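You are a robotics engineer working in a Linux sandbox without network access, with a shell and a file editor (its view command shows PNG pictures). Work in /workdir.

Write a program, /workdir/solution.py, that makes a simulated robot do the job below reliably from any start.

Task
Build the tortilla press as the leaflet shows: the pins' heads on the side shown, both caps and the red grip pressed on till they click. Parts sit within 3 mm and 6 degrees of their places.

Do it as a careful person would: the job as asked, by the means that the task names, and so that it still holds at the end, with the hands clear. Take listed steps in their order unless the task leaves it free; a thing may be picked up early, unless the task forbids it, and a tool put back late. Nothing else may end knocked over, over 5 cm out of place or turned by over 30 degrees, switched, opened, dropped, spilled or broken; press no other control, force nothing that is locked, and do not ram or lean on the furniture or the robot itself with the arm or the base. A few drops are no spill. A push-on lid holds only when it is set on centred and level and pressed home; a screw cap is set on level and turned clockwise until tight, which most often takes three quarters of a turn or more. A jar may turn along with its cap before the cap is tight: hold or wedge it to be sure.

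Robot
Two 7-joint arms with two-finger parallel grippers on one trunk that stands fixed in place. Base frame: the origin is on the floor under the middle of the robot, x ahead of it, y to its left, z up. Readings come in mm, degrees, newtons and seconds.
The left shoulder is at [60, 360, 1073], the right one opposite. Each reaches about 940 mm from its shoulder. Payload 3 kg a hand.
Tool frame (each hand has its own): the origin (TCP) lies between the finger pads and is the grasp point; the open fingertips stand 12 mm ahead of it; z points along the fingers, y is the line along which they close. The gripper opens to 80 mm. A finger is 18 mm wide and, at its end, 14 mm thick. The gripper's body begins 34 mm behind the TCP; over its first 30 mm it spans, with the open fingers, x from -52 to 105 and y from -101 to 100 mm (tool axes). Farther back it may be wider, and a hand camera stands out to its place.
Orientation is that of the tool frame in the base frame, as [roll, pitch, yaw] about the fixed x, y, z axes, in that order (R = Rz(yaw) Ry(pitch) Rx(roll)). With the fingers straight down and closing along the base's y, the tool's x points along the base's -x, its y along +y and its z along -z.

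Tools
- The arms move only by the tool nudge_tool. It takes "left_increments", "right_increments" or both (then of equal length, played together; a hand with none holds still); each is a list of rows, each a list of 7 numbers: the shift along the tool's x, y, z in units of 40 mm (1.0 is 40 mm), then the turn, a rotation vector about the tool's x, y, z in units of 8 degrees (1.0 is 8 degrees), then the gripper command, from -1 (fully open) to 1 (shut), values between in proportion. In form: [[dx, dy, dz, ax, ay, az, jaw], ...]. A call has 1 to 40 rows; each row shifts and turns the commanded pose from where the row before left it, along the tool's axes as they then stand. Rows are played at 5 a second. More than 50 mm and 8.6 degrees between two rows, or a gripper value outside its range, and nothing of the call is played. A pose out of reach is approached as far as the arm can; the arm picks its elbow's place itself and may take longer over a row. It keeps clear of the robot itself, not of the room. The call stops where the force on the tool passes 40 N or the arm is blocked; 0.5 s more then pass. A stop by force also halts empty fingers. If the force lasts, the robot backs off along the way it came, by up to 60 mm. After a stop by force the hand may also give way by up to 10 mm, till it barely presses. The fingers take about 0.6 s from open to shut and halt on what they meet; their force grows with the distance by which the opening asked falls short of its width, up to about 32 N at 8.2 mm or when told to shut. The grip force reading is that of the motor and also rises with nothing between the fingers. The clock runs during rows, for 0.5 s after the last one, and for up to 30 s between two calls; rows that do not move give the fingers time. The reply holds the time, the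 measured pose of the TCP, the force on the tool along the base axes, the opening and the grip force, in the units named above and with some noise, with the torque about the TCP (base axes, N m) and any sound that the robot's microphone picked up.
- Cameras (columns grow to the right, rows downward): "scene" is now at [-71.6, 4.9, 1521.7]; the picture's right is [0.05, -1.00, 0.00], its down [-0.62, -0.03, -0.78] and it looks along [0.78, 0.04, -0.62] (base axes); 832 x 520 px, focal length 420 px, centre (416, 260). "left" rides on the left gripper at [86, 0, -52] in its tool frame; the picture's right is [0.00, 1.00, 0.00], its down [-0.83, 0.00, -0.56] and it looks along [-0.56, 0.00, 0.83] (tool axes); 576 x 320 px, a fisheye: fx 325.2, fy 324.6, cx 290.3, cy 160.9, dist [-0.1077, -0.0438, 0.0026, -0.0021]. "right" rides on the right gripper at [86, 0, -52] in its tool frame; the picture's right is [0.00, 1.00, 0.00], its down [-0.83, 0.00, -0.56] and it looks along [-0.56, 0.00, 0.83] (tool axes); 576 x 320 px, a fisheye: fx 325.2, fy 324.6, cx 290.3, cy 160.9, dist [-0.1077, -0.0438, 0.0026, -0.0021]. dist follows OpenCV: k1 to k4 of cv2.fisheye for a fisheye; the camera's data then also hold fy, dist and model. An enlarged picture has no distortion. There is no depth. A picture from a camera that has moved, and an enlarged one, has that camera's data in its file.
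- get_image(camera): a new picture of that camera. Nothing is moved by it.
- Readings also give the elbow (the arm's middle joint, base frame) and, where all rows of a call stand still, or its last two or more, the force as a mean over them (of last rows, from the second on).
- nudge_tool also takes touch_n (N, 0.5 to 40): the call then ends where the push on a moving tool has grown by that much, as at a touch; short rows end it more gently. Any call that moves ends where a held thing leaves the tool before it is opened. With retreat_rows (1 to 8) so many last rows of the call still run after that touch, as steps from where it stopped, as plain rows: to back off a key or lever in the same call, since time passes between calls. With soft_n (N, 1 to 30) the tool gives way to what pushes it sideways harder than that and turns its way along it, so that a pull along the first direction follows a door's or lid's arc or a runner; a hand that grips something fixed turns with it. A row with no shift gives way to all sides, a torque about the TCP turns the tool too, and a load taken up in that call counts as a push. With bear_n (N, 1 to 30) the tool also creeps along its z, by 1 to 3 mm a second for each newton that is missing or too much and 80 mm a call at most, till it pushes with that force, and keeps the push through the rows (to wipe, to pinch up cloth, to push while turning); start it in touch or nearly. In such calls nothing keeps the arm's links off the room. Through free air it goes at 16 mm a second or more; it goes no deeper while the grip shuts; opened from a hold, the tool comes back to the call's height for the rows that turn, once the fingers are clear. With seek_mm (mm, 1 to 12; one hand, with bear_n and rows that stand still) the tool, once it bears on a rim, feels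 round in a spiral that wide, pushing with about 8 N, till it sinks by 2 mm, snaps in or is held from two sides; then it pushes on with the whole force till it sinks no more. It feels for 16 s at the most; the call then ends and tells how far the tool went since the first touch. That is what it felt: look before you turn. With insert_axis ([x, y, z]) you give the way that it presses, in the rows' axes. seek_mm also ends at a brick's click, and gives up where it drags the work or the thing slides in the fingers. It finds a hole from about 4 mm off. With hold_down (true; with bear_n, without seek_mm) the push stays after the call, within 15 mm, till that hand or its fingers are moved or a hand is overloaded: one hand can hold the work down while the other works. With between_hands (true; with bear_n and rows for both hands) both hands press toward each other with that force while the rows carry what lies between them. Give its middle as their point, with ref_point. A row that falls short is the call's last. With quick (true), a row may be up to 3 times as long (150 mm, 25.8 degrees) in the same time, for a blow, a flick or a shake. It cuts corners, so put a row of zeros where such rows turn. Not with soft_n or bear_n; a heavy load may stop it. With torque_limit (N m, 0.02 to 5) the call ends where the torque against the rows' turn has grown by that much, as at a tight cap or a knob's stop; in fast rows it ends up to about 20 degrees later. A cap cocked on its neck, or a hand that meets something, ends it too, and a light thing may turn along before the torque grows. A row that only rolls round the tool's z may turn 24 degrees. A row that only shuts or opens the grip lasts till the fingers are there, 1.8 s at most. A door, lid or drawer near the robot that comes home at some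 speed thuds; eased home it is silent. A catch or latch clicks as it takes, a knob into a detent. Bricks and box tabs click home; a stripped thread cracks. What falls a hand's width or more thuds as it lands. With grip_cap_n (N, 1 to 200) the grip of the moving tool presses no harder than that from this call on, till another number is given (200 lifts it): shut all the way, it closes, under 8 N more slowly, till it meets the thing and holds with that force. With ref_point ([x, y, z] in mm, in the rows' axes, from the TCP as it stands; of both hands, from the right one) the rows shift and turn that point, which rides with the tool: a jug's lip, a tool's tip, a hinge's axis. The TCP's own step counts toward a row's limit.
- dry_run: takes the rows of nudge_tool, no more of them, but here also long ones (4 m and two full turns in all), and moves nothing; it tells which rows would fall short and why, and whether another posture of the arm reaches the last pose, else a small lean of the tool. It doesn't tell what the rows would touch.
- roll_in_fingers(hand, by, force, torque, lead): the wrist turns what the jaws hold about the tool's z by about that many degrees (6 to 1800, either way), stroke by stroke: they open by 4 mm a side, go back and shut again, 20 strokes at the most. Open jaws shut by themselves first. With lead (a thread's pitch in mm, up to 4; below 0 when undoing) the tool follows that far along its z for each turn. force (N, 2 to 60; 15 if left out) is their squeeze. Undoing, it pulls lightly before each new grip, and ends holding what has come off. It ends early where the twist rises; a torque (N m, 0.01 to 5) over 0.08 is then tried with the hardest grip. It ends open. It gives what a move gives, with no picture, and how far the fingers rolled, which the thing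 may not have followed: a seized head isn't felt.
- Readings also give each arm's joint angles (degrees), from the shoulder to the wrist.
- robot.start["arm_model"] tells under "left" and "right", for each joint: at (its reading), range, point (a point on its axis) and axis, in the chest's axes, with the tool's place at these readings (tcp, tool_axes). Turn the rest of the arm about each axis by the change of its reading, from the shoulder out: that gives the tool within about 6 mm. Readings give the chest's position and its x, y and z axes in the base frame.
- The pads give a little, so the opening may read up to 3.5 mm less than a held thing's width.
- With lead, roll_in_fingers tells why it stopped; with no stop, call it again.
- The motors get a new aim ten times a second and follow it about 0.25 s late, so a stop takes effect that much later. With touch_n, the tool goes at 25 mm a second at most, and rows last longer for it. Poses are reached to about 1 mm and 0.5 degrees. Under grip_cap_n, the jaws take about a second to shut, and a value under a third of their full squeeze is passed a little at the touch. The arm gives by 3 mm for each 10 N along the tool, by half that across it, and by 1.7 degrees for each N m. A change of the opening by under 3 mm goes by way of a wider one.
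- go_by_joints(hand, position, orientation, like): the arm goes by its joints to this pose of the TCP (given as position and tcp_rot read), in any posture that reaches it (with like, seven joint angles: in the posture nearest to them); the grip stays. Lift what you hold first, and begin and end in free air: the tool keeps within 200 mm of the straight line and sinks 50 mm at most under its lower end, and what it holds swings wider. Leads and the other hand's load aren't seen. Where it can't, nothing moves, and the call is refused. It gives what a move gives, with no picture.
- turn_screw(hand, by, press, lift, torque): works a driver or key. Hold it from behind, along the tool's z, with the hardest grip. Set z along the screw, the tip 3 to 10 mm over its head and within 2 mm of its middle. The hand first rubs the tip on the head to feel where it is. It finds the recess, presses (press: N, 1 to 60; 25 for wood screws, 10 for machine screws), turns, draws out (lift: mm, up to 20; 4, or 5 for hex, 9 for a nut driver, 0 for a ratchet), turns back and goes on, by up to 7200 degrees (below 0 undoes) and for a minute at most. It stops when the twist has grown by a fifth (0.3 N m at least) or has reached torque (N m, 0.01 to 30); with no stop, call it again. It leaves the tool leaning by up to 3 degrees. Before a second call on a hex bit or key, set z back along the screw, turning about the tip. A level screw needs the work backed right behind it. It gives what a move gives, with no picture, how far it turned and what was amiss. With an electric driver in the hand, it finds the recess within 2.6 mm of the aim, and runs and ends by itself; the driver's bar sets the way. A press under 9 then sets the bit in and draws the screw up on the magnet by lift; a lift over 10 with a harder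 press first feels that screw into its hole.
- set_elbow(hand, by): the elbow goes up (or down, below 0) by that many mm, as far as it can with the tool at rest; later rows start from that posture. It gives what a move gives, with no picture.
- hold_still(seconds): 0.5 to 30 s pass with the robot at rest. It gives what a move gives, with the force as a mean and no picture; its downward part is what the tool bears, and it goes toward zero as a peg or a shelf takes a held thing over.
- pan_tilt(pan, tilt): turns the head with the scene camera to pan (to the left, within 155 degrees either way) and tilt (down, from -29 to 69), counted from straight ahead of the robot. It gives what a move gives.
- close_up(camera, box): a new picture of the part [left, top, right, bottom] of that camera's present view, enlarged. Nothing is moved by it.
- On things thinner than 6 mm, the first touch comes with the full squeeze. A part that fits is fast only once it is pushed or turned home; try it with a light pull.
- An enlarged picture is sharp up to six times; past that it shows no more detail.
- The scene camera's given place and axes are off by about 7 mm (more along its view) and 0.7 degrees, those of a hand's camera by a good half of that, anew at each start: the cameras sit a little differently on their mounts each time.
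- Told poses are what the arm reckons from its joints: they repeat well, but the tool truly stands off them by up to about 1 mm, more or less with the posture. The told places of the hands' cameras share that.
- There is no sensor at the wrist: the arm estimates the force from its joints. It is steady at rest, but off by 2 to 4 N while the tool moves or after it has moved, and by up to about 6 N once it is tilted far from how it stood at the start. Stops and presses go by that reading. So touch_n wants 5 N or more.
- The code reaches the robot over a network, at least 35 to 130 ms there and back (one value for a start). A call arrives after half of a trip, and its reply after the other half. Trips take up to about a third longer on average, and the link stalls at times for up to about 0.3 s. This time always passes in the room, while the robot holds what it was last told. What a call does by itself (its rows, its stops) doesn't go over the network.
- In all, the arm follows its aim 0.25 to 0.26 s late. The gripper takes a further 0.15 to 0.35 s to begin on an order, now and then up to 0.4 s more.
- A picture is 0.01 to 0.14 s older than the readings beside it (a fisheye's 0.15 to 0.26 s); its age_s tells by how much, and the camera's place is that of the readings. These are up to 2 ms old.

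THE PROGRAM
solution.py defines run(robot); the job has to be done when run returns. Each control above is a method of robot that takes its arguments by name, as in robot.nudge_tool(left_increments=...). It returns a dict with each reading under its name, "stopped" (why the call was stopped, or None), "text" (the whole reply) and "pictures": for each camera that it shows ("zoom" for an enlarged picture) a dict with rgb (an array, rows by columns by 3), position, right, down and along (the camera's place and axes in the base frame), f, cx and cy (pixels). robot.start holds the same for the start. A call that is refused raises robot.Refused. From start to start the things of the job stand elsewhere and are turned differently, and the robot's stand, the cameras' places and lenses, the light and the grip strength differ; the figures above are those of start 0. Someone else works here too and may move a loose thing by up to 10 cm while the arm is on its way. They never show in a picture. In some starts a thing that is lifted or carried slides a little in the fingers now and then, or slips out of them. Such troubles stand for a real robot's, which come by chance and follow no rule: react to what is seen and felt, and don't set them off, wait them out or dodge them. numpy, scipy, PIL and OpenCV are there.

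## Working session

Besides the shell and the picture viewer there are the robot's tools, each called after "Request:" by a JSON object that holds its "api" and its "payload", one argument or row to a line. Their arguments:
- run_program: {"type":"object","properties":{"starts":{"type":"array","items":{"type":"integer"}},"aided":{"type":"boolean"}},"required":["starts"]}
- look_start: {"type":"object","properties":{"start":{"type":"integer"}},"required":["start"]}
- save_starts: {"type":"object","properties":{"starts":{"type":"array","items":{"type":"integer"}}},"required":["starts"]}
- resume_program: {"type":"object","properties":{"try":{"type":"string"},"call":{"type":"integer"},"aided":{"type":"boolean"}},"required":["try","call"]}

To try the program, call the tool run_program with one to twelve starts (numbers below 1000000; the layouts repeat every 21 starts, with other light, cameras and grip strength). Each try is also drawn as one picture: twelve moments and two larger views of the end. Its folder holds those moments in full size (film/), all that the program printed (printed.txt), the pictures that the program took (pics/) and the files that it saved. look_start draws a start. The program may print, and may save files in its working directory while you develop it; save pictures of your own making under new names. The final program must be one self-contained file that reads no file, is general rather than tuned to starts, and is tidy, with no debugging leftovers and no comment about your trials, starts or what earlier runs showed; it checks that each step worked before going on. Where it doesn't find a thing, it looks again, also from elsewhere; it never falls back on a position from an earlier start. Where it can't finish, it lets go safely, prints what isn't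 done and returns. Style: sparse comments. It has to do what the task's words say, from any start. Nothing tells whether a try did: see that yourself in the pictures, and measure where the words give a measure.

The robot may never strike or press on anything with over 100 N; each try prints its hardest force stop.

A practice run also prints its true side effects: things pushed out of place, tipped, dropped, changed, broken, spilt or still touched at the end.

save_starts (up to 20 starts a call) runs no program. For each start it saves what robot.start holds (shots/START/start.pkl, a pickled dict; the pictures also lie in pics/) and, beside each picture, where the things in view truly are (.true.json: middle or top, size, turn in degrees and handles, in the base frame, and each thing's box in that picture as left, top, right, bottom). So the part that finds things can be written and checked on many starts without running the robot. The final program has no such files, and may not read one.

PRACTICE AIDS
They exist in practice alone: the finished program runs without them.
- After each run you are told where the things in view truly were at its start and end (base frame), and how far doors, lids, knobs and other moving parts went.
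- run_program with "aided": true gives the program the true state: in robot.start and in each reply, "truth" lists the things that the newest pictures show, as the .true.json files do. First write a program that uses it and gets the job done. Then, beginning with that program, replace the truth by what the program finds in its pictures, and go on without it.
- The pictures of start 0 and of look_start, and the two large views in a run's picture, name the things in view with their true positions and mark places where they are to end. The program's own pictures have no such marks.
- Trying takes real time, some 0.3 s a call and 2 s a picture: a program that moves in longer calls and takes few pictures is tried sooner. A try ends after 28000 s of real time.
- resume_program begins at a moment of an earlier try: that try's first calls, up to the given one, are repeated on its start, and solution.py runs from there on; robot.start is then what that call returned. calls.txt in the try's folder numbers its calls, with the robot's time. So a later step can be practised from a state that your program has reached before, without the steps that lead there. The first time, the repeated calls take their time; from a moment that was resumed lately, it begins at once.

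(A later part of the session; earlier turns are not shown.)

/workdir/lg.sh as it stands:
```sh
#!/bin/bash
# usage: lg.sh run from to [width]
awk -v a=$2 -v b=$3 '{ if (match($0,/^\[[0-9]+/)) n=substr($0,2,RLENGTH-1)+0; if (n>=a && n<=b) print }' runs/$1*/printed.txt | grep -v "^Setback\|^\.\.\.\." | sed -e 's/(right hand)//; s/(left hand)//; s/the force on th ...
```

```bash
cd /workdir && ./lg.sh 053_start123 10 130 200 | grep -v "match" | head -150
```

```text
[10 14s] inspect right base 25 3
[13 14s] -> [809.9 -19.5 913.5] -5.7 err [ 1.6 1.3 -0.3] yaw 0 tilt 0
[13 14s] top 913.5 front 508.0 right -504.0
[13 14s] leaflet [790.7 314.7 915.4] 1 err [ 9.3 4.6 -0.9] yaw 1 tilt 0
[13 14s] base [809.9 -19.5 913.5] -6 err [ 1.6 1.3 -0.3] yaw 0 tilt 0
[13 14s] plate [654.4 272.9 913.8] 169 err [ 4.5 2.9 -1.2] yaw 0 tilt 0
[13 14s] block [708.6 484.8 928.6] 155 err [ 4.6 4.8 -1.4] yaw 1 tilt 0
[13 14s] lever [ 731.3 -164.8 924.5] -3 err [ 3.3 1.2 -1.5] yaw 0 tilt 90
[13 14s] grip [ 599.7 -253.3 927.5] 2 err [ 4.7 0.7 -1.5] yaw 0 tilt 90
[13 14s] rest [ 744.5 -351.3 913.6] 127 err [ 3.2 1.5 -1.1] yaw 0 tilt 0
[13 14s] cap [ 632.5 -417.3 923. ] -100 err [ 3.5 -0.3 -1. ] yaw 0 tilt 90
[13 14s] cap [ 615.1 -297.9 923. ] -108 err [ 4.1 0.1 -1. ] yaw -0 tilt 90
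[13 14s] pin [ 766.9 -334.2 928.2] 127 err [ 4.2 0.5 -1.8] yaw -0 tilt 90
[13 14s] pin [ 722.3 -368.2 928.3] 127 err [ 3.5 0.5 -1.7] yaw 0 tilt 90
[13 14s] STEP plate cpu 10
[13 14s] pick left plate
[15 32s] inspect left plate 14
[17 32s] -> [651. 269.6 915.1] 169.3 err [ 0.9 -0.5 0.1] yaw 0 tilt 0
[18 35s] inspect left plate 5
[20 35s] -> [650.6 269.7 915.2] 169.3 err [ 0.3 -0.3 0.2] yaw 0 tilt 0
[23 42s] nudge 11 t8 l [645.6 270. 949.6] F[1.5 1.7 1.4] w48.0 
[27 48s] holds plate w 32.0 [16.5 -0.1 31.6] joints [ 3.2 23.6 6.4 98.5 -2.9 75.9 -180. ]
[27 48s] slide_in left plate 1.5 -2.5
[29 59s] sight left plate
[31 59s] fit sight base [31] 0.81 moved [ 0.2 -2.6 0.1] [-0. 0.1 -0. ]
[32 59s] fit best_fit plate [32, 30, 31] 0.68 moved [-0.3 0. -0.5] [-0. -0.3 -0.1]
[32 59s] fit best_fit plate [32, 30, 31] 0.68 moved [ 1. 0. -0.5] [-0. -0.3 -0.1]
[32 59s] fit best_fit plate [32, 30, 31] 0.30 moved [0.7 1.2 0.9] [-0. 0.7 -0.3]
[32 59s] in base [-0.8 -0.6 94.6] r[-0.2 -0.2 -0.4] err [-0.5 -0.7 0.6] yaw -0 tilt 1 | base err [ 1.6 1.3 -0.3] yaw 0 tilt 0
[34 65s] nudge 40 t8 l [ 797.5 -18.4 1041.7] F[ 0. 0.9 -4.2] w32.0 stopped in row 20 : TOUCHc
[36 68s] sight left plate
[38 68s] fit sight base [38] 0.81 moved [ 0.3 -2.6 0.1] [-0. 0.1 -0. ]
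[39 68s] fit best_fit plate [39, 37, 38] 0.68 moved [ 0. 0. -0.] [-0. -0. -0.]
[39 68s] fit best_fit plate [39, 37, 38] 0.68 moved [ 0. 0. -0.] [-0. -0. -0.]
[39 68s] fit best_fit plate [39, 37, 38] 0.32 moved [1.6 1.1 0.3] [-0. 1.1 0.1]
[39 68s] in base [ 0. -0.8 94.6] r[ 0.3 -0. 0.2] err [-0.7 -0.2 0.7] yaw 0 tilt 1 | base err [ 1.6 1.3 -0.3] yaw 0 tilt 0
[43 81s] nudge 40 t8 l [ 795.4 -19.3 1008.3] F[ 1.9 0.4 -4.6] w32.0 
[44 86s] nudge 21 t8 l [795. -18.8 983.4] F[ 1.6 1.1 -4.2] w32.0 stopped in row 21 : TOUCHc
[46 91s] sight left plate
[48 91s] fit sight base [48] 0.82 moved [ 0.2 -2.7 0. ] [-0. 0.1 -0. ]
[49 91s] fit best_fit plate [49, 47, 48] 0.69 moved [ 0.1 0. -0.1] [-0. 0.3 -0. ]
[49 91s] fit best_fit plate [49, 47, 48] 0.69 moved [ 1.4 0. -0.1] [-0. 0.3 -0. ]
[49 91s] fit best_fit plate [49, 47, 48] 0.31 moved [0.8 1.1 0.9] [-0. 0.8 0. ]
[49 91s] in base [-0.1 -0.7 94.3] r[0.2 0.3 0.2] err [-0.6 -0.1 0.3] yaw 0 tilt 1 | base err [ 1.6 1.3 -0.3] yaw 0 tilt 0
[54 99s] nudge 40 t8 l [ 798.2 -19.5 1057.9] F[ 1.4 1.6 -3.3] w32.0 stopped in row 11 : TOUCHc
[56 102s] sight left plate
[58 102s] fit sight base [58] 0.79 moved [ 0.2 -2.7 0.1] [-0. 0.1 -0. ]
[59 102s] fit best_fit plate [59, 57, 58] 0.71 moved [ 0. -0. -0.] [-0. -0.1 0. ]
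[59 102s] fit best_fit plate [59, 57, 58] 0.71 moved [ 0. -0. -0.] [-0. -0.1 0. ]
[59 102s] fit best_fit plate [59, 57, 58] 0.35 moved [ 1.5 1.2 -0.2] [-0. 0.7 0. ]
[59 102s] in base [ 0.2 0.2 93.8] r[ 0.1 0.2 -0.1] err [-1.3 -0.1 -0.1] yaw 0 tilt 1 | base err [ 1.6 1.3 -0.3] yaw 0 tilt 0
[65 116s] nudge 40 t8 l [ 794.9 -18.5 1016.1] F[ 1.7 -0.4 -4.6] w32.0 stopped in row 37 : TOUCHc
[67 120s] sight left plate
[69 120s] fit sight base [69] 0.82 moved [ 0.2 -2.7 0.1] [-0. 0.1 -0. ]
[70 120s] fit best_fit plate [70, 68, 69] 0.69 moved [-0.1 0. 0. ] [-0. 0. 0.]
[70 120s] fit best_fit plate [70, 68, 69] 0.69 moved [-0.1 0. 0. ] [-0. 0. 0.]
[70 120s] fit best_fit plate [70, 68, 69] 0.33 moved [ 1.4 1.2 -0. ] [-0. 0.7 -0. ]
[70 120s] in base [ 0.4 -0. 93.7] r[-0. -0.3 -0.1] err [-1.3 -0.3 0.7] yaw 0 tilt 1 | base err [ 1.6 1.3 -0.3] yaw 0 tilt 0
[74 133s] nudge 40 t8 l [ 795.4 -16.3 1010.9] F[2.8 0.8 0.7] w32.0 
[75 134s] nudge 21 t8 l [ 796.5 -16.8 1007.3] F[ 3.3 1.1 -2.5] w32.0 stopped in row 5 : TOUCHch
[77 139s] sight left plate
[79 139s] fit sight base [79] 0.80 moved [ 0.3 -2.5 0.1] [-0. 0.1 -0. ]
[80 139s] fit best_fit plate [80, 78, 79] 0.66 moved [ 1.9 0.1 -0.9] [0. 3. 0.1]
[80 139s] fit best_fit plate [80, 78, 79] 0.67 moved [ 0.3 0.1 -0. ] [ 0. -0. 0.1]
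[80 139s] fit best_fit plate [80, 78, 79] 0.36 moved [0.1 0.5 0.8] [-0. -0.2 -0.1]
[80 139s] in base [-1.8 0. 93.6] r[-0. 2.8 -0.2] err [-1.2 -0.2 0.6] yaw 0 tilt 2 | base err [ 1.6 1.3 -0.3] yaw 0 tilt 0
[80 139s] SETBACK the plate is held badly
[80 139s] free_hands
[81 142s] put_down left
[82 142s] fit best_fit plate [82] 0.86 moved [-0. 0. -0.1] [ 0. -0.1 -0. ]
[82 142s] fit best_fit plate [82] 0.86 moved [-0. 0. -0.1] [ 0. -0.1 -0. ]
[82 142s] fit best_fit plate [82] 0.22 moved [-0.7 0.2 0.2] [0. 0.1 0.1]
[84 153s] nudge 18 t6 l [659.2 199.1 950.6] F[ 0.2 -0.1 -3.9] w32.0 stopped in row 17 : TOUCHc
[85 154s] let_go left
[87 158s] let_go left
[91 166s] go_by_joints [ 35.6 -11.8 -22.6 133.6 -12.2 41.1 11.3] like [-22.5 -13.2 34. 133.8 5.9 40.6 -1.5] got [-20.7 -13.1 32.1 134. 6.1 40.3 -1.8]
[92 169s] overview
[96 169s] top 913.5 front 508.0 right -504.0
[96 169s] leaflet [790.7 314.7 915.4] 1 
[96 169s] base [809.9 -19.5 913.5] -6 err [ 1.6 1.3 -0.3] yaw 0 tilt 0
[96 169s] plate [653. 200. 913.5] 0 err [-1. 1. -1.5] yaw 0 tilt 0
[96 169s] block [708.6 484.8 928.6] 155 err [ 4.6 4.8 -1.4] yaw 1 tilt 0
[96 169s] lever [ 731.3 -164.8 924.5] -3 err [ 3.3 1.2 -1.5] yaw 0 tilt 90
[96 169s] grip [ 599.7 -253.3 927.5] 2 err [ 4.7 0.7 -1.5] yaw 0 tilt 90
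[96 169s] rest [ 744.5 -351.3 913.6] 127 
[96 169s] cap [ 632.5 -417.3 923. ] -100 err [ 3.5 -0.3 -1. ] yaw 0 tilt 90
[96 169s] cap [ 615.1 -297.9 923. ] -108 err [ 4.1 0.1 -1. ] yaw -0 tilt 90
[96 169s] pin [ 766.9 -334.2 928.2] 127 err [ 4.2 0.5 -1.8] yaw -0 tilt 90
[96 169s] pin [ 722.3 -368.2 928.3] 127 err [ 3.5 0.5 -1.7] yaw 0 tilt 90
[96 169s] STEP plate cpu 18
[96 169s] pick left plate
[97 174s] inspect left plate 14
[99 174s] -> [653. 198.8 915.1] -0.1 err [-1. -0.2 0.1] yaw -0 tilt 0
[100 177s] inspect left plate 5
[102 177s] -> [653.6 198.5 914.9] 0.2 err [-0.3 -0.4 -0.1] yaw 0 tilt 0
[105 184s] nudge 11 t8 l [659. 199. 949.6] F[ 1.5 -0.1 0. ] w48.0 
[108 189s] holds plate w 32.0 [16.2 -0.1 31.4] joints [-16.7 14.9 32.3 122.9 -25.5 28.9 34.6]
[108 189s] slide_in left plate 1.5 -2.5
[109 196s] sight left plate
[111 196s] fit sight base [111] 0.79 moved [ 0.2 -2.5 0.1] [-0. 0.1 -0.1]
[112 196s] fit best_fit plate [112, 110, 111] 0.66 moved [-0.4 0.1 -0.5] [-0. 0.1 -0.1]
[112 196s] fit best_fit plate [112, 110, 111] 0.67 moved [-0.5 0.1 -0.7] [-0. -1.4 -0.1]
[112 196s] fit best_fit plate [112, 110, 111] 0.67 moved [3. 0.1 0.4] [-0. 1.6 -0.1]
[112 196s] in base [ 0.4 0.1 93.9] r[0. 0.3 0.1] err [-1.1 -0.3 1. ] yaw 0 tilt 1 | base err [ 1.6 1.3 -0.3] yaw 0 tilt 0
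[116 209s] nudge 40 t8 l [ 794.6 -18.9 1007.5] F[ 1.4 -2.5 -4.2] w32.0 
[117 214s] nudge 21 t8 l [795.4 -18.3 982.9] F[ 1.3 -0.8 -3.1] w32.0 stopped in row 21 : TOUCHc
[119 219s] sight left plate
[121 219s] fit sight base [121] 0.79 moved [-0. -2.5 0.1] [-0. 0.1 -0. ]
[122 219s] fit best_fit plate [122, 120, 121] 0.70 moved [ 0.2 0. -0.1] [-0. 0.2 -0. ]
[122 219s] fit best_fit plate [122, 120, 121] 0.63 moved [-1. 0.4 -0.8] [-0. -1. 0.2]
[122 219s] fit best_fit plate [122, 120, 121] 0.70 moved [2.3 0. 0.8] [-0. 1.7 -0. ]
[122 219s] in base [-0.9 0.1 94.2] r[ 0.3 -0. -0. ] err [-1.6 -0.2 0.2] yaw 0 tilt 1 | base err [ 1.6 1.3 -0.3] yaw 0 tilt 0
[126 226s] nudge 40 t8 l [ 796.8 -18.7 1057. ] F[-0.1 0.9 -2.3] w32.0 stopped in row 12 : TOUCHc
[128 228s] sight left plate
[130 228s] fit sight base [130] 0.79 moved [-0.1 -2.6 0. ] [-0. 0.1 -0. ]
```

```bash
cd /workdir && sed -n 1,305p src/a_shapes.py | sed -n 95,260p
```

```text
def polygon(n, flats, phase):
    return arc(0, 0, flats / 2 / np.cos(np.pi / n), phase, phase + 360, n + 1)[:-1]


def disc(diameter, u=0, v=0):
    return arc(u, v, diameter / 2, 0, 360, 25)[:-1]


def rect(u0, u1, v0, v1):
    return np.array([[u0, v0], [u1, v0], [u1, v1], [u0, v1]], float)


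def rounded(u0, u1, v0, v1, r):
    corners = rect(u0 + r, u1 - r, v0 + r, v1 - r)
    return np.vstack([arc(u, v, r, 180 + 90 * i, 270 + 90 * i, 4) for i, (u, v) in enumerate(corners)])


def lift(profile, axis, w):
    return np.insert(profile, axis, w, axis=1)


class Solid:
    """A convex profile drawn out along an axis, with bevelled ends."""

    def __init__(self, profile, axis, lo, hi, colour=None, bevels=(0, 0)):
        mid, half = (profile.max(0) + profile.min(0)) / 2, np.ptp(profile, axis=0) / 2
        layers = [(lo, bevels[0]), (lo + bevels[0], 0), (hi - bevels[1], 0), (hi, bevels[1])]
        rings = np.array([lift(mid + (profile - mid) * (1 - b / half), axis, w) for w, b in dict.fromkeys(layers)])
        ahead = np.roll(rings, -1, 1)
        sides = unit(np.cross(ahead[:-1] - rings[:-1], rings[1:] - rings[:-1]))
        sides *= np.sign(((rings[:-1] - rings.mean((0, 1))) * sides).sum(-1))[..., None]
        end = lift(0 * profile, axis, 1)[None]
        faces = np.concatenate([-end, sides, end])
        around = np.stack([rings, ahead, faces[:-1], faces[1:]], 2)
        along = np.stack([rings[:-1], rings[1:], sides, np.roll(sides, 1, 1)], 2)
        self.edges = np.concatenate([around, along]).reshape(-1, 4, 3)
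        self.normals = np.vstack([sides.reshape(-1, 3), -end[0, 0], end[0, 0]])
        self.offsets = np.r_[(sides * rings[:-1]).sum(-1).ravel(), -lo, hi]
        self.lo, self.hi = rings.min((0, 1)), rings.max((0, 1))
        self.colour = colour

    def distance(self, points):
        outside = norm(np.maximum(np.maximum(self.lo - points, points - self.hi), 0), axis=1)
        near = outside < 25
        outside[near] = np.maximum(np.where(outside[near] > 0, outside[near], -np.inf),
                                   (points[near] @ self.normals.T - self.offsets).max(1))
        return outside

    def blocks(self, points, rays):
        hit = norm(np.cross((self.lo + self.hi) / 2 - points, rays), axis=1) < norm(self.hi - self.lo) / 2
        rate = rays[hit] @ self.normals.T
        t = (self.offsets - 0.15 - points[hit] @ self.normals.T) / np.where(abs(rate) < 1e-9, 1e-9, rate)
        hit[hit] = np.maximum(np.where(rate < 0, t, 0).max(1), 0) < np.where(rate >= 0, t, 1e9).min(1)
        return hit


def mark(a, b, normal):
    """Lines drawn on a face."""
    a, b, normal = np.broadcast_arrays(np.atleast_2d(a), b, normal)
    return np.stack([a, b, normal, normal], 1).astype(float)


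def hole(diameter, u, v, axis, w, side):
    ring = lift(disc(diameter, u, v), axis, w)
    return mark(ring, np.roll(ring, -1, 0), np.eye(3)[axis] * side)


def groove(profile, x):
    ring = lift(profile, 0, x)
    ahead = np.roll(ring, -1, 0)
    return mark(ring, ahead, unit((ring + ahead) * [0, 1, 1]))


class Shape:
    """Solids and marks, with points on their edges and inside them for matching pictures."""

    def __init__(self, solids, marks=(), step=2.0, height=0.0, period=None, outline=True):
        self.solids, self.height, self.period = solids, height, period
        features = [s.edges for s in solids if outline] + list(marks)
        edges = np.concatenate(features)
        counts = np.maximum(1, np.round(norm(edges[:, 1] - edges[:, 0], axis=1) / step)).astype(int)
        a, b, self.face1, self.face2 = np.repeat(edges, counts, 0).transpose(1, 0, 2)
        self.points = a + (b - a) * np.concatenate([(np.arange(n) + 0.5) / n for n in counts])[:, None]
        self.tangents = unit(b - a)
        self.feature = np.repeat(np.repeat(np.arange(len(features)), list(map(len, features))), counts)
        self.drawn = self.feature >= len(features) - len(marks)
        self.sharp = (self.face1 * self.face2).sum(1) < 0.87
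        self.lo, self.hi = np.min([s.lo for s in solids], 0), np.max([s.hi for s in solids], 0)
        self.centre, self.radius = (self.lo + self.hi) / 2, norm(self.hi - self.lo) / 2
        self.corners = grid(*zip(self.lo, self.hi))
        self.skin = thinned(self.points[~self.drawn], 400)
        self.inner = {}
        for colour in sorted({s.colour for s in solids} - {None}):
            own = [s for s in solids if s.colour == colour]
            cloud = np.vstack([s.lo + (s.hi - s.lo) * grid(*[np.linspace(0.1, 0.9, 5)] * 3) for s in own])
            self.inner[colour] = thinned(cloud[np.min([s.distance(cloud) for s in own], 0) < -0.5], 97)

    def distance(self, points):
        return np.min([s.distance(points) for s in self.solids], 0)


def base_shape():
    solids = [Solid(rounded(-126, 126, -85, 85, 2.3), 2, 2.4, 32.5, 'brown', (1.8, 1.8)),
              Solid(rect(118, 122, 30, 93.9), 1, -17, 17, 'brown')]
    marks = []
    for (x, top, z), y in itertools.product([(-109.2, 78.7, 62.6), (105.2, 110, 94)], (-25.05, 25.05)):
        profile = np.vstack([[[x - 17, 30], [x + 17, 30]], arc(x + 7, top - 10, 10, 0, 90, 7),
                             arc(x - 7, top - 10, 10, 90, 180, 7)])
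        solids.append(Solid(profile, 1, y - 8.05, y + 8.05, 'brown', (1, 1)))
        for side in (-1, 1):
            marks.append(hole(11.2, x, z, 1, y + 8.05 * side, side))
    return Shape(solids, marks)


def plate_shape():
    arm = np.vstack([[[35.2, 20], [35.2, 41.9]], arc(-92.65, 30.95, 10.95, 90, 270, 13)])
    return Shape([Solid(rounded(-72.8, 103.6, -85, 85, 6), 2, 0, 20, 'brown', (1.4, 1.4)),
                  Solid(arm, 1, -16, 16, 'beech', (0.5, 0.5)),
                  Solid(disc(16, -53.3), 2, 40, 50, None, (0, 0.5))]
                 + [Solid(disc(8, 71.7, y), 2, 19, 32.1, 'beech', (0, 0.5)) for y in (-15, 15)],
                 [hole(11.1, -91.3, 30.3, 1, 16 * side, side) for side in (-1, 1)])


def block_shape():
    return Shape([Solid(rect(-20, 20, -28, 28), 2, -15, 15, 'teal', (1, 1))],
                 [hole(10.9, 0, y, 2, 15 * side, side) for y in (-15, 15) for side in (-1, 1)], 1.2, 15)


def lever_shape():
    bar = np.vstack([[[-99, 11], [-99, -11]], arc(116, 0, 11, -90, 90, 13)])
    return Shape([Solid(bar, 1, -16, 16, 'beech', (0.95, 0.95)), Solid(disc(9.8), 0, -127, -98, None, (0.9, 0))],
                 [hole(11.1, 116, 0, 1, 16 * side, side) for side in (-1, 1)], 2, 11)


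def socket_shape(profile, length, colour, bore, band):
    return Shape([Solid(profile, 0, -length / 2, length / 2, colour, (0.8, 0.8))],
                 [hole(bore + 1.6, 0, 0, 0, length / 2, 1), groove(profile, band)],
                 1, profile[:, 1].max(), 360 / len(profile))


def pin_solids(y=0, z=0):
    return [Solid(polygon(6, 19, 0) + [y, z], 0, -48.5, -30.4, 'steel', (1, 1)),
            Solid(disc(8, y, z), 0, -31.5, 47.8, 'steel', (0, 1.1))]


def rest_solids():
    return [Solid(rect(x0, x1, -60, 60), 2, z0, z1, 'beech')
            for x0, x1, z0, z1 in [(-49.5, 24, 0, 4.5), (-15.8, -7.8, 4, 16.7), (16.2, 24, 4, 16.7)]]


def leaflet_shape():
    def on_face(y, z):
        return [z * 148 / 265 - 0.1, y, z]
    face = unit(np.array([-265, 0, 148.0]))
    lines = [mark(on_face(-201, z), on_face(202, z), face) for z in (8, 85, 162, 238)]
    lines += [mark(on_face(y, 85), on_face(y, 238), face) for y in (-201, -100, 0.5, 101, 202)]
    return Shape([Solid(np.array([[0, 0], [193, 0], [148, 265.0]]), 1, -210, 210)], lines, 5)


def finger_shape(width):
    """Both fingers in the tool frame; the marks are the sharp edges of their pads."""
    solids, marks = [], []
    for side in (-1, 1):
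        def at(x, y, z):
```

```bash
cd /workdir && for d in runs/03[5-9]* runs/04[0-7]* runs/053*; do f=$d/printed.txt; if grep -q "first_look" $f; then echo "$(basename $d) $(grep -m1 -A30 'inspect .* base 25 3' $f | grep -m1 'inspect' | awk '{print $4}') $(grep -m1 -A30 'inspect .* base 25 3' $f | grep -m1 -- '->' | sed 's/.*-> //; s/  */ /g' | cut -c1-60) sights $(grep -c 'sight .* plate' $f)"; fi; done | tail -70
```

```text
039_start78 left [755.2 22.8 915.1] 4.9 err [0.1 0.6 1.3] yaw -0 tilt 0 sights 1
039_start79 right [842. -29.8 915.3] 2.0 err [1.1 0.3 1.5] yaw 0 tilt 0 sights 1
039_start80 left [811.9 135.9 916.4] -2.4 err [0.8 0.8 2.6] yaw -0 tilt 0 sights 7
039_start81 right [809.4 -20.9 916.1] -5.8 err [1.4 0. 2.3] yaw 0 tilt 0 sights 1
039_start82 left [768.4 25. 914.9] 2.7 err [0.3 0.9 1.1] yaw -0 tilt 0 sights 6
039_start84 right [704.2 -32.6 917. ] 178.2 err [ 1.1 -0.6 3.2] yaw 0 tilt 0 sights 2
039_start85 right [746.4 -76.4 915.8] 3.7 err [ 0.3 -0.5 2. ] yaw -0 tilt 0 sights 3
039_start86 left [725.1 71.8 915. ] 173.0 err [0.4 1.7 1.2] yaw 0 tilt 0 sights 1
039_start87 left [797.3 83.2 915. ] 2.2 err [0.2 0.2 1.2] yaw 0 tilt 0 sights 3
039_start88 left [829.1 70.8 915.9] -3.1 err [ 0. -1.1 2.1] yaw -0 tilt 0 sights 2
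039_start89 left [752.9 78.5 914.6] 1.6 err [0.7 0.3 0.8] yaw 1 tilt 0 sights 1
039_start90 right [749.9 -76.5 914.5] 171.8 err [ 0.2 -0.3 0.7] yaw -0 tilt 0 sights 1
040_start100 right [841.8 -29.8 915.1] 1.9 err [0.7 0.1 1.3] yaw -0 tilt 0 sights 1
040_start101 left [810.7 134.3 914.8] -2.5 err [-0.2 -0.7 1. ] yaw -0 tilt 0 sights 3
040_start102 right [809.4 -21.1 915.7] -5.8 err [ 1.3 -0. 1.9] yaw 0 tilt 0 sights 1
040_start91 left [796.6 14. 915.6] -0.7 err [ 0.5 -0.9 1.8] yaw 0 tilt 0 sights 1
040_start92 left [765.5 21.6 915.8] 170.5 err [-0.3 -1.3 2. ] yaw -1 tilt 0 sights 1
040_start93 left [781.5 38.7 916.6] -175.0 err [ 0.6 -0.2 2.8] yaw 0 tilt 0 sights 4
040_start94 left [760.6 13.1 915.7] -1.1 err [0.5 0.1 1.9] yaw -0 tilt 0 sights 5
040_start95 left [698.5 74. 915.4] 170.5 err [ 0.6 -0. 1.6] yaw 0 tilt 0 sights 1
040_start96 left [755.9 134.3 915.5] -6.7 err [-0.3 -0.6 1.7] yaw 0 tilt 0 sights 1
040_start97 right [822. -19.8 916.2] -6.1 err [-0. 1.2 2.4] yaw -0 tilt 0 sights 1
040_start98 left [776.4 21.1 916. ] 178.3 err [1.2 0.2 2.2] yaw 0 tilt 0 sights 1
040_start99 left [755.9 23. 915.4] 4.9 err [0.7 1. 1.6] yaw -0 tilt 0 sights 6
042_start1 right [747.5 -76.4 915.6] 3.7 err [ 1.1 -0.4 1.8] yaw -0 tilt 0 sights 3
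042_start107 left [725.7 70.2 915.9] 172.7 err [0.7 0.2 2.1] yaw -0 tilt 0 sights 1
042_start2 left [724.3 70.4 915.2] 172.8 err [-0.3 0.4 1.4] yaw -0 tilt 0 sights 0
042_start3 left [797.1 82.2 915.2] 2.1 err [ 0.1 -0.7 1.4] yaw 0 tilt 0 sights 6
042_start4 left [828.4 71.6 915.3] -2.9 err [-0.4 -0.4 1.5] yaw 0 tilt 0 sights 1
042_start5 left [752.8 78.9 915.4] 1.8 err [0.8 0.7 1.6] yaw 1 tilt 0 sights 0
042_start6 right [750.4 -75.3 915.5] 172.0 err [0.5 0.7 1.7] yaw -0 tilt 0 sights 1
042_start7 left [795.8 14.5 914.1] -0.6 err [-0.1 -0.6 0.3] yaw 0 tilt 0 sights 0
042_start8 left [766.4 23.2 916.3] 170.7 err [0.5 0.1 2.5] yaw -0 tilt 0 sights 0
042_start9 left [782.2 39.3 915.8] -174.7 err [1.2 0.2 2. ] yaw 0 tilt 0 sights 0
043_start10 left [759.1 12.6 914.5] -1.0 err [-0.7 0.5 0.7] yaw 0 tilt 0 sights 1
043_start2 left [724.5 70.4 915.5] 172.7 err [-0.1 0.3 1.7] yaw -0 tilt 0 sights 1
043_start5 left [752.6 78.7 915.4] 1.6 err [0.5 0.5 1.6] yaw 1 tilt 0 sights 1
043_start7 left [795.6 14.5 914.1] -0.7 err [-0.3 -0.6 0.3] yaw 0 tilt 0 sights 0
043_start8 left [766.5 23.4 916.3] 170.7 err [0.5 0.2 2.5] yaw -0 tilt 0 sights 2
043_start9 left [782. 39.4 914.7] -174.8 err [1. 0.3 0.9] yaw 0 tilt 0 sights 1
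044_start1 right [747.5 -76.3 915.4] 3.8 err [ 1.1 -0.3 1.6] yaw -0 tilt 0 sights 3
044_start107 left [725.6 70.3 915.8] 172.8 err [0.7 0.3 2. ] yaw -0 tilt 0 sights 1
044_start11 left [698.3 73.3 916.1] 170.5 err [ 0.4 -0.7 2.3] yaw 1 tilt 0 sights 1
044_start12 left [757.4 134. 916.9] -6.8 err [ 1. -0.8 3.1] yaw 0 tilt 0 sights 1
044_start3 left [797. 81.9 914.8] 2.2 err [-0.1 -1.2 1. ] yaw 0 tilt 0 sights 1
044_start4 left [828.4 71.9 915.1] -2.8 err [-0.4 -0.1 1.3] yaw 0 tilt 0 sights 1
045_start13 right [821. -21.4 915.4] -5.9 err [-0.8 0.8 1.5] yaw 0 tilt 0 sights 2
045_start14 left [776.3 22.3 916.2] 178.3 err [1.3 1.3 2.4] yaw 0 tilt 0 sights 1
045_start15 left [751.2 21.3 915.6] 4.6 err [-3.7 -0.8 1.8] yaw -0 tilt 0 sights 16
045_start7 left [795.6 14.2 914. ] -0.7 err [-0.2 -0.9 0.2] yaw 0 tilt 0 sights 1
046_start15 left [750.8 21.1 915.6] 4.6 err [-4. -0.8 1.8] yaw -0 tilt 0 sights 8
046_start16 right [841. -30.5 914.7] 1.9 err [ 0.1 -0.4 0.9] yaw -0 tilt 0 sights 3
046_start17 left [809.5 134.6 915.5] -2.5 err [-1.8 -0.5 1.7] yaw -0 tilt 0 sights 1
046_start18 right [810.5 -20.8 915.6] -5.9 err [2.2 0.1 1.8] yaw 0 tilt 0 sights 0
047_start0 right [702.8 -32.4 915.1] 178.2 err [-0.1 -0.4 1.3] yaw 0 tilt 0 sights 1
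047_start15 left [751.2 21.2 915.7] 4.6 err [-3.8 -0.8 2. ] yaw -0 tilt 0 sights 10
047_start19 left [768.4 24. 915.8] 2.3 err [0.2 0.1 2. ] yaw -1 tilt 0 sights 4
047_start2 left [724.4 70.2 915.2] 172.8 err [-0.3 0.2 1.4] yaw -0 tilt 0 sights 1
047_start5 left [752.8 79.2 915.7] 1.7 err [0.7 1. 1.9] yaw 1 tilt 0 sights 1
047_start8 left [766.8 23.9 916.7] 170.7 err [0.8 0.7 2.9] yaw -0 tilt 0 sights 1
053_start123 right [809.9 -19.5 913.5] -5.7 err [ 1.6 1.3 -0.3] yaw 0 tilt 0 sights 29
053_start129 left [797.7 82.4 916. ] 2.0 err [ 0.4 -0.7 2.2] yaw 0 tilt 0 sights 1
053_start134 left [766. 22.4 915.1] 170.5 err [ 0.1 -0.5 1.3] yaw -1 tilt 0 sights 1
```

```bash
cd /workdir && ./lg.sh 053_start123 130 400 200 | grep -v "match\|fit \|sight left" | grep -v "^\[[0-9]* [0-9]*s\] \(leaflet\|block\|lever\|grip\|rest\|cap\|pin\) \[" | cut -c1-165 | head -130
```

```text
[131 228s] in base [-0.2 -1.1 93.4] r[-0. -0.1 -0.2] err [-0.9 -0.4 0.4] yaw 0 tilt 1 | base err [ 1.6 1.3 -0.3] yaw 0 tilt 0
[138 238s] nudge 40 t8 l [ 798.1 -19.2 1058.4] F[-0.7 1.1 -3.1] w32.0 stopped in row 11 : TOUCHc
[143 240s] in base [-0.3 -0.5 94.5] r[-0.1 -0.3 -0.1] err [-1. 0.3 0.5] yaw 0 tilt 1 | base err [ 1.6 1.3 -0.3] yaw 0 tilt 0
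[148 254s] nudge 40 t8 l [ 793.7 -18.6 1009.4] F[ 4.6 -2.7 -0.8] w32.0 
[149 259s] nudge 21 t8 l [794.4 -18.2 982.9] F[-0.5 -1.9 -2.1] w32.0 stopped in row 21 : TOUCHc
[154 265s] in base [-0.6 -0.1 95. ] r[-0. 1. -0.2] err [-0.7 -0.4 1. ] yaw 0 tilt 1 | base err [ 1.6 1.3 -0.3] yaw 0 tilt 0
[158 267s] in base [ 0.2 -0.2 85.8] r[0.2 0.1 0.2] err [-1.3 0.5 0.8] yaw -0 tilt 1 | base err [ 1.6 1.3 -0.3] yaw 0 tilt 0
[161 273s] nudge 40 t8 l [ 796.5 -17.4 1057.2] F[-0.8 1. -3.7] w32.0 stopped in row 12 : TOUCHc
[166 275s] in base [-0.3 0.5 93.9] r[-0.1 -0.1 0.1] err [-0.8 0.2 0.9] yaw 0 tilt 1 | base err [ 1.6 1.3 -0.3] yaw 0 tilt 0
[171 283s] nudge 40 t8 l [ 796.1 -20.7 1056.5] F[-0.9 1.9 -2.2] w32.0 stopped in row 12 : TOUCHc
[176 286s] in base [-0.2 -0.6 94. ] r[ 0.4 0.2 -0. ] err [-0.8 -0.1 1. ] yaw 0 tilt 1 | base err [ 1.6 1.3 -0.3] yaw 0 tilt 0
[181 297s] nudge 40 t8 l [ 799. -19.2 1031.7] F[-0.5 0. -1.7] w32.0 stopped in row 28 : TOUCHc
[186 300s] in base [10.1 0.9 94. ] r[ -0. -15.8 0. ] err [-0.3 0.3 1.1] yaw 0 tilt 16 | base err [ 1.6 1.3 -0.3] yaw 0 tilt 0
[186 300s] SETBACK the plate is held badly
[186 300s] free_hands
[187 303s] put_down left
[190 315s] nudge 18 t6 l [658. 199.9 950. ] F[ 1.5 -2. -6. ] w32.0 stopped in row 18 : TOUCHc
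[191 316s] let_go left
[193 320s] let_go left
[196 328s] overview
[200 328s] top 913.5 front 508.0 right -504.0
[200 328s] base [809.9 -19.5 913.5] -6 err [ 1.6 1.3 -0.3] yaw 0 tilt 0
[200 328s] plate [653. 200. 913.5] 0 err [-1. 6. -1.5] yaw 0 tilt 0
[200 328s] STEP plate cpu 28
[200 328s] pick left plate
[201 334s] inspect left plate 14
[203 334s] -> [652.9 194. 915.1] 0.4 err [-1. 0. 0.1] yaw 0 tilt 0
[204 337s] inspect left plate 5
[206 337s] -> [653.1 194.4 915.4] 0.4 err [-0.8 0.4 0.4] yaw 0 tilt 0
[209 343s] nudge 11 t8 l [658.9 194. 951.3] F[ 0.8 -0.4 0.6] w48.0 
[212 349s] holds plate w 32.0 [16.5 -0. 32.2] joints [-21.6 16.2 37.9 122.1 -29.2 30.4 37.5]
[212 349s] slide_in left plate 1.5 -2.5
[216 356s] in base [-0.1 -0.1 94.9] r[-0.4 -0. -0. ] err [-0.7 -0.2 0.9] yaw 0 tilt 1 | base err [ 1.6 1.3 -0.3] yaw 0 tilt 0
[218 366s] nudge 40 t8 l [ 796.6 -18.8 1009.2] F[ 1.6 0.1 -4.9] w32.0 
[219 371s] nudge 21 t8 l [796. -18.3 984.3] F[ 2.8 -0.2 -3.7] w32.0 stopped in row 21 : TOUCHc
[224 376s] in base [-0.5 0.2 93.9] r[-0. -0.1 -0. ] err [-1.1 -0.1 0.9] yaw 0 tilt 1 | base err [ 1.6 1.3 -0.3] yaw 0 tilt 0
[227 388s] nudge 40 t8 l [ 795.9 -18.4 1008.8] F[ 1.7 -1.3 -5.1] w32.0 
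[228 393s] nudge 21 t8 l [795.5 -18.4 984.2] F[ 1. -0.7 -3.6] w32.0 stopped in row 21 : TOUCHc
[233 398s] in base [ 0.1 -0. 94.3] r[ 0.4 0.3 -0.1] err [-0.4 -0.5 0.3] yaw 0 tilt 1 | base err [ 1.6 1.3 -0.3] yaw 0 tilt 0
[240 408s] nudge 40 t8 l [ 798.7 -19.7 1060. ] F[ 2.4 -0.8 -2.5] w32.0 stopped in row 11 : TOUCHc
[245 410s] in base [-0.2 0. 94.4] r[ 0.1 -0.3 0.4] err [-0.9 -0.3 0.5] yaw -0 tilt 1 | base err [ 1.6 1.3 -0.3] yaw 0 tilt 0
[248 422s] nudge 40 t8 l [ 794.8 -18.6 1008.2] F[ 2.7 0.2 -4.6] w32.0 
[249 426s] nudge 21 t8 l [794.9 -18.3 984.4] F[ 2.6 -1.4 -1.9] w32.0 stopped in row 20 : TOUCHc
[254 432s] in base [-0.7 0.2 94.4] r[-0.1 0.6 -0.1] err [-1. -0. 0.5] yaw 0 tilt 0 | base err [ 1.6 1.3 -0.3] yaw 0 tilt 0
[257 438s] nudge 40 t8 l [ 796.7 -18.5 1058. ] F[-0.5 0.9 -2.2] w32.0 stopped in row 11 : TOUCHc
[262 440s] in base [-0.2 0.1 93.7] r[0.2 0.3 0.2] err [-0.7 -0.2 0.7] yaw 0 tilt 0 | base err [ 1.6 1.3 -0.3] yaw 0 tilt 0
[269 450s] nudge 40 t8 l [ 797.3 -20.5 1058.8] F[-1.6 2.1 -3.2] w32.0 stopped in row 11 : TOUCHc
[274 452s] in base [-0.8 -0.2 94.1] r[0.4 0.2 0.3] err [-1.4 0.4 0.1] yaw -0 tilt 0 | base err [ 1.6 1.3 -0.3] yaw 0 tilt 0
[278 464s] nudge 40 t8 l [ 799.5 -19.5 1017.3] F[-0.3 1.3 -0.7] w32.0 stopped in row 38 : TOUCHc
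[283 469s] SETBACK the plate is not seen in the hand
[283 469s] free_hands
[284 472s] put_down left
[287 481s] nudge 19 t6 l [658.8 199.3 964.9] F[ 1.8 -0.2 -4.4] w32.0 stopped in row 5 : TOUCHch
[288 482s] let_go left
[290 486s] let_go left
[293 493s] overview
[297 493s] top 913.5 front 508.0 right -504.0
[297 493s] base [809.9 -19.5 913.5] -6 err [ 1.6 1.3 -0.3] yaw 0 tilt 0
[297 493s] plate [664.2 202.5 913.7] -0 err [ 4.2 2.5 -1.3] yaw -0 tilt 0
[297 493s] STEP plate cpu 37
[297 493s] pick left plate
[298 499s] inspect left plate 14
[300 499s] -> [659.1 199.5 915.3] -0.1 err [-0.9 -0.4 0.3] yaw -0 tilt 0
[301 502s] inspect left plate 5
[303 502s] -> [659.2 199.6 915.4] -0.1 err [-0.7 -0.4 0.4] yaw -0 tilt 0
[306 508s] nudge 11 t8 l [665. 199.6 951. ] F[0.5 0.4 1.5] w48.0 
[309 514s] holds plate w 32.0 [16.4 0. 32.1] joints [-11. 15. 26.4 121.6 -22.6 29.1 32.1]
[309 514s] slide_in left plate 1.5 -2.5
[313 521s] in base [-0.4 -0.2 94.1] r[ 0.1 -0.1 0.2] err [-1.1 -0.5 0.1] yaw 0 tilt 1 | base err [ 1.6 1.3 -0.3] yaw 0 tilt 0
[315 526s] nudge 40 t8 l [ 796.4 -19.3 1057.7] F[-1.3 0.8 -4. ] w32.0 stopped in row 12 : TOUCHc
[320 528s] in base [-0.4 -0.1 94.6] r[ 0.1 0.3 -0. ] err [-0.9 -0.4 0.6] yaw 0 tilt 0 | base err [ 1.6 1.3 -0.3] yaw 0 tilt 0
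[322 532s] nudge 40 t8 l [ 796.8 -18.9 1058.3] F[ 0.5 0.6 -4.6] w32.0 stopped in row 8 : TOUCHch
[327 534s] in base [-0.4 -0.1 93.6] r[ 0.3 -0.1 0.1] err [-1. -0.4 0.6] yaw 0 tilt 1 | base err [ 1.6 1.3 -0.3] yaw 0 tilt 0
[333 544s] nudge 40 t8 l [ 797.6 -18.9 1054.6] F[ 1.8 -1.1 -4.3] w32.0 stopped in row 12 : TOUCHc
[338 546s] in base [ 2.2 0.8 94. ] r[-0. -2.8 -0.3] err [-0.5 0.5 1. ] yaw -0 tilt 3 | base err [ 1.6 1.3 -0.3] yaw 0 tilt 0
[342 548s] in base [-0. -0.4 85.9] r[-0.1 -0. -0. ] err [-0.7 0.4 0.9] yaw 0 tilt 1 | base err [ 1.6 1.3 -0.3] yaw 0 tilt 0
[345 560s] nudge 40 t8 l [ 794.9 -18.4 1011.4] F[ 1.4 -0.5 -5.6] w32.0 
[346 565s] nudge 21 t8 l [794.1 -18.2 984.5] F[2.8 0.8 1.7] w32.0 
[351 570s] in base [-0.3 0.6 93.7] r[0.1 0.3 0.1] err [-0.7 0.3 0.7] yaw 0 tilt 0 | base err [ 1.6 1.3 -0.3] yaw 0 tilt 0
[356 584s] nudge 40 t8 l [ 796.6 -17.2 1010.7] F[ 1.7 -0.7 -2. ] w32.0 
[357 589s] nudge 21 t8 l [796.2 -17.2 984.2] F[ 3.6 -0.7 1.7] w32.0 
[357 589s] let_go left base 130
[360 595s] measure plate plate
[360 595s] error plate True [-1. 2.3 -0. ] 0.6197314309235317 err [-1.9 0.1 -2. ] yaw -0 tilt 0 | base err [ 0.5 -0.2 -0.4] yaw 0 tilt 0
[360 595s] STEP low pin cpu 43
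[360 595s] slide_base 0 27.188850222948986
[362 606s] inspect right base 10
[364 606s] -> [808.9 -20.9 915.1] -6.2 err [ 0.8 -0.1 1.3] yaw -0 tilt 0
[366 611s] nudge 12 t8 r [700.5 -9.4 979. ] F[1.2 0.9 1.8] w80.0 
[369 617s] nudge 40 r [653.1 -14. 979.5] F[-2.6 -2.9 1.6] w66.0 stopped in row 11 : the force on the tool passed its limit
[369 617s] let_go right
[371 622s] SETBACK the base met something
[371 622s] free_hands
[371 622s] let_go right
[374 629s] overview
[378 629s] top 913.5 front 508.0 right -504.0
[378 629s] base [761.7 -22.1 915.1] -4 err [-0.4 0.9 1.3] yaw -0 tilt 0
[378 629s] plate [743. -18.4 947.7] -4 err [-2. 1.6 -0.3] yaw -1 tilt 0
[378 629s] review
[378 629s] locate base
[379 634s] inspect right base 25 0.7
[382 634s] -> [762.5 -23.5 914.7] -3.9 err [ 0.4 -0.6 0.9] yaw 0 tilt 0
[382 634s] measure plate plate
[382 634s] error plate True [ 1. 2.3 -0. ] 1.0406509365943908 err [ 0.9 -0.1 -0.6] yaw 0 tilt 0 | base err [ 0.4 -0.6 0.9] yaw 0 tilt 0
[382 634s] STEP low pin cpu 45
[382 634s] slide_base 0 27.188850222948986
[383 638s] inspect right base 10
[385 638s] -> [762.5 -23.5 915.2] -3.9 err [ 0.5 -0.7 1.4] yaw 0 tilt 0
[387 644s] nudge 12 t8 r [653.9 -16.8 979.5] F[ 0.9 -0.6 1.2] w78.0 
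[390 655s] nudge 37 r [539.4 21.2 981.8] F[ -5.6 -16.5 7.5] w67.0 
[390 655s] let_go right
[392 659s] locate base
[393 662s] inspect right base 25 0.7
[396 662s] -> [652. 10.7 914.9] -6.2 err [ 1. -0.4 1.1] yaw -0 tilt 0
[396 662s] pick right pin
[397 668s] inspect right pin 14
[398 668s] -> [ 762.5 -334.8 929.6] 126.9 err [-0.3 -0.1 -0.4] yaw -0 tilt 90
[399 670s] inspect right pin 5
[400 670s] -> [ 763.4 -335.7 930.3] 126.9 err [ 0.6 -0.9 0.3] yaw -0 tilt 90
```

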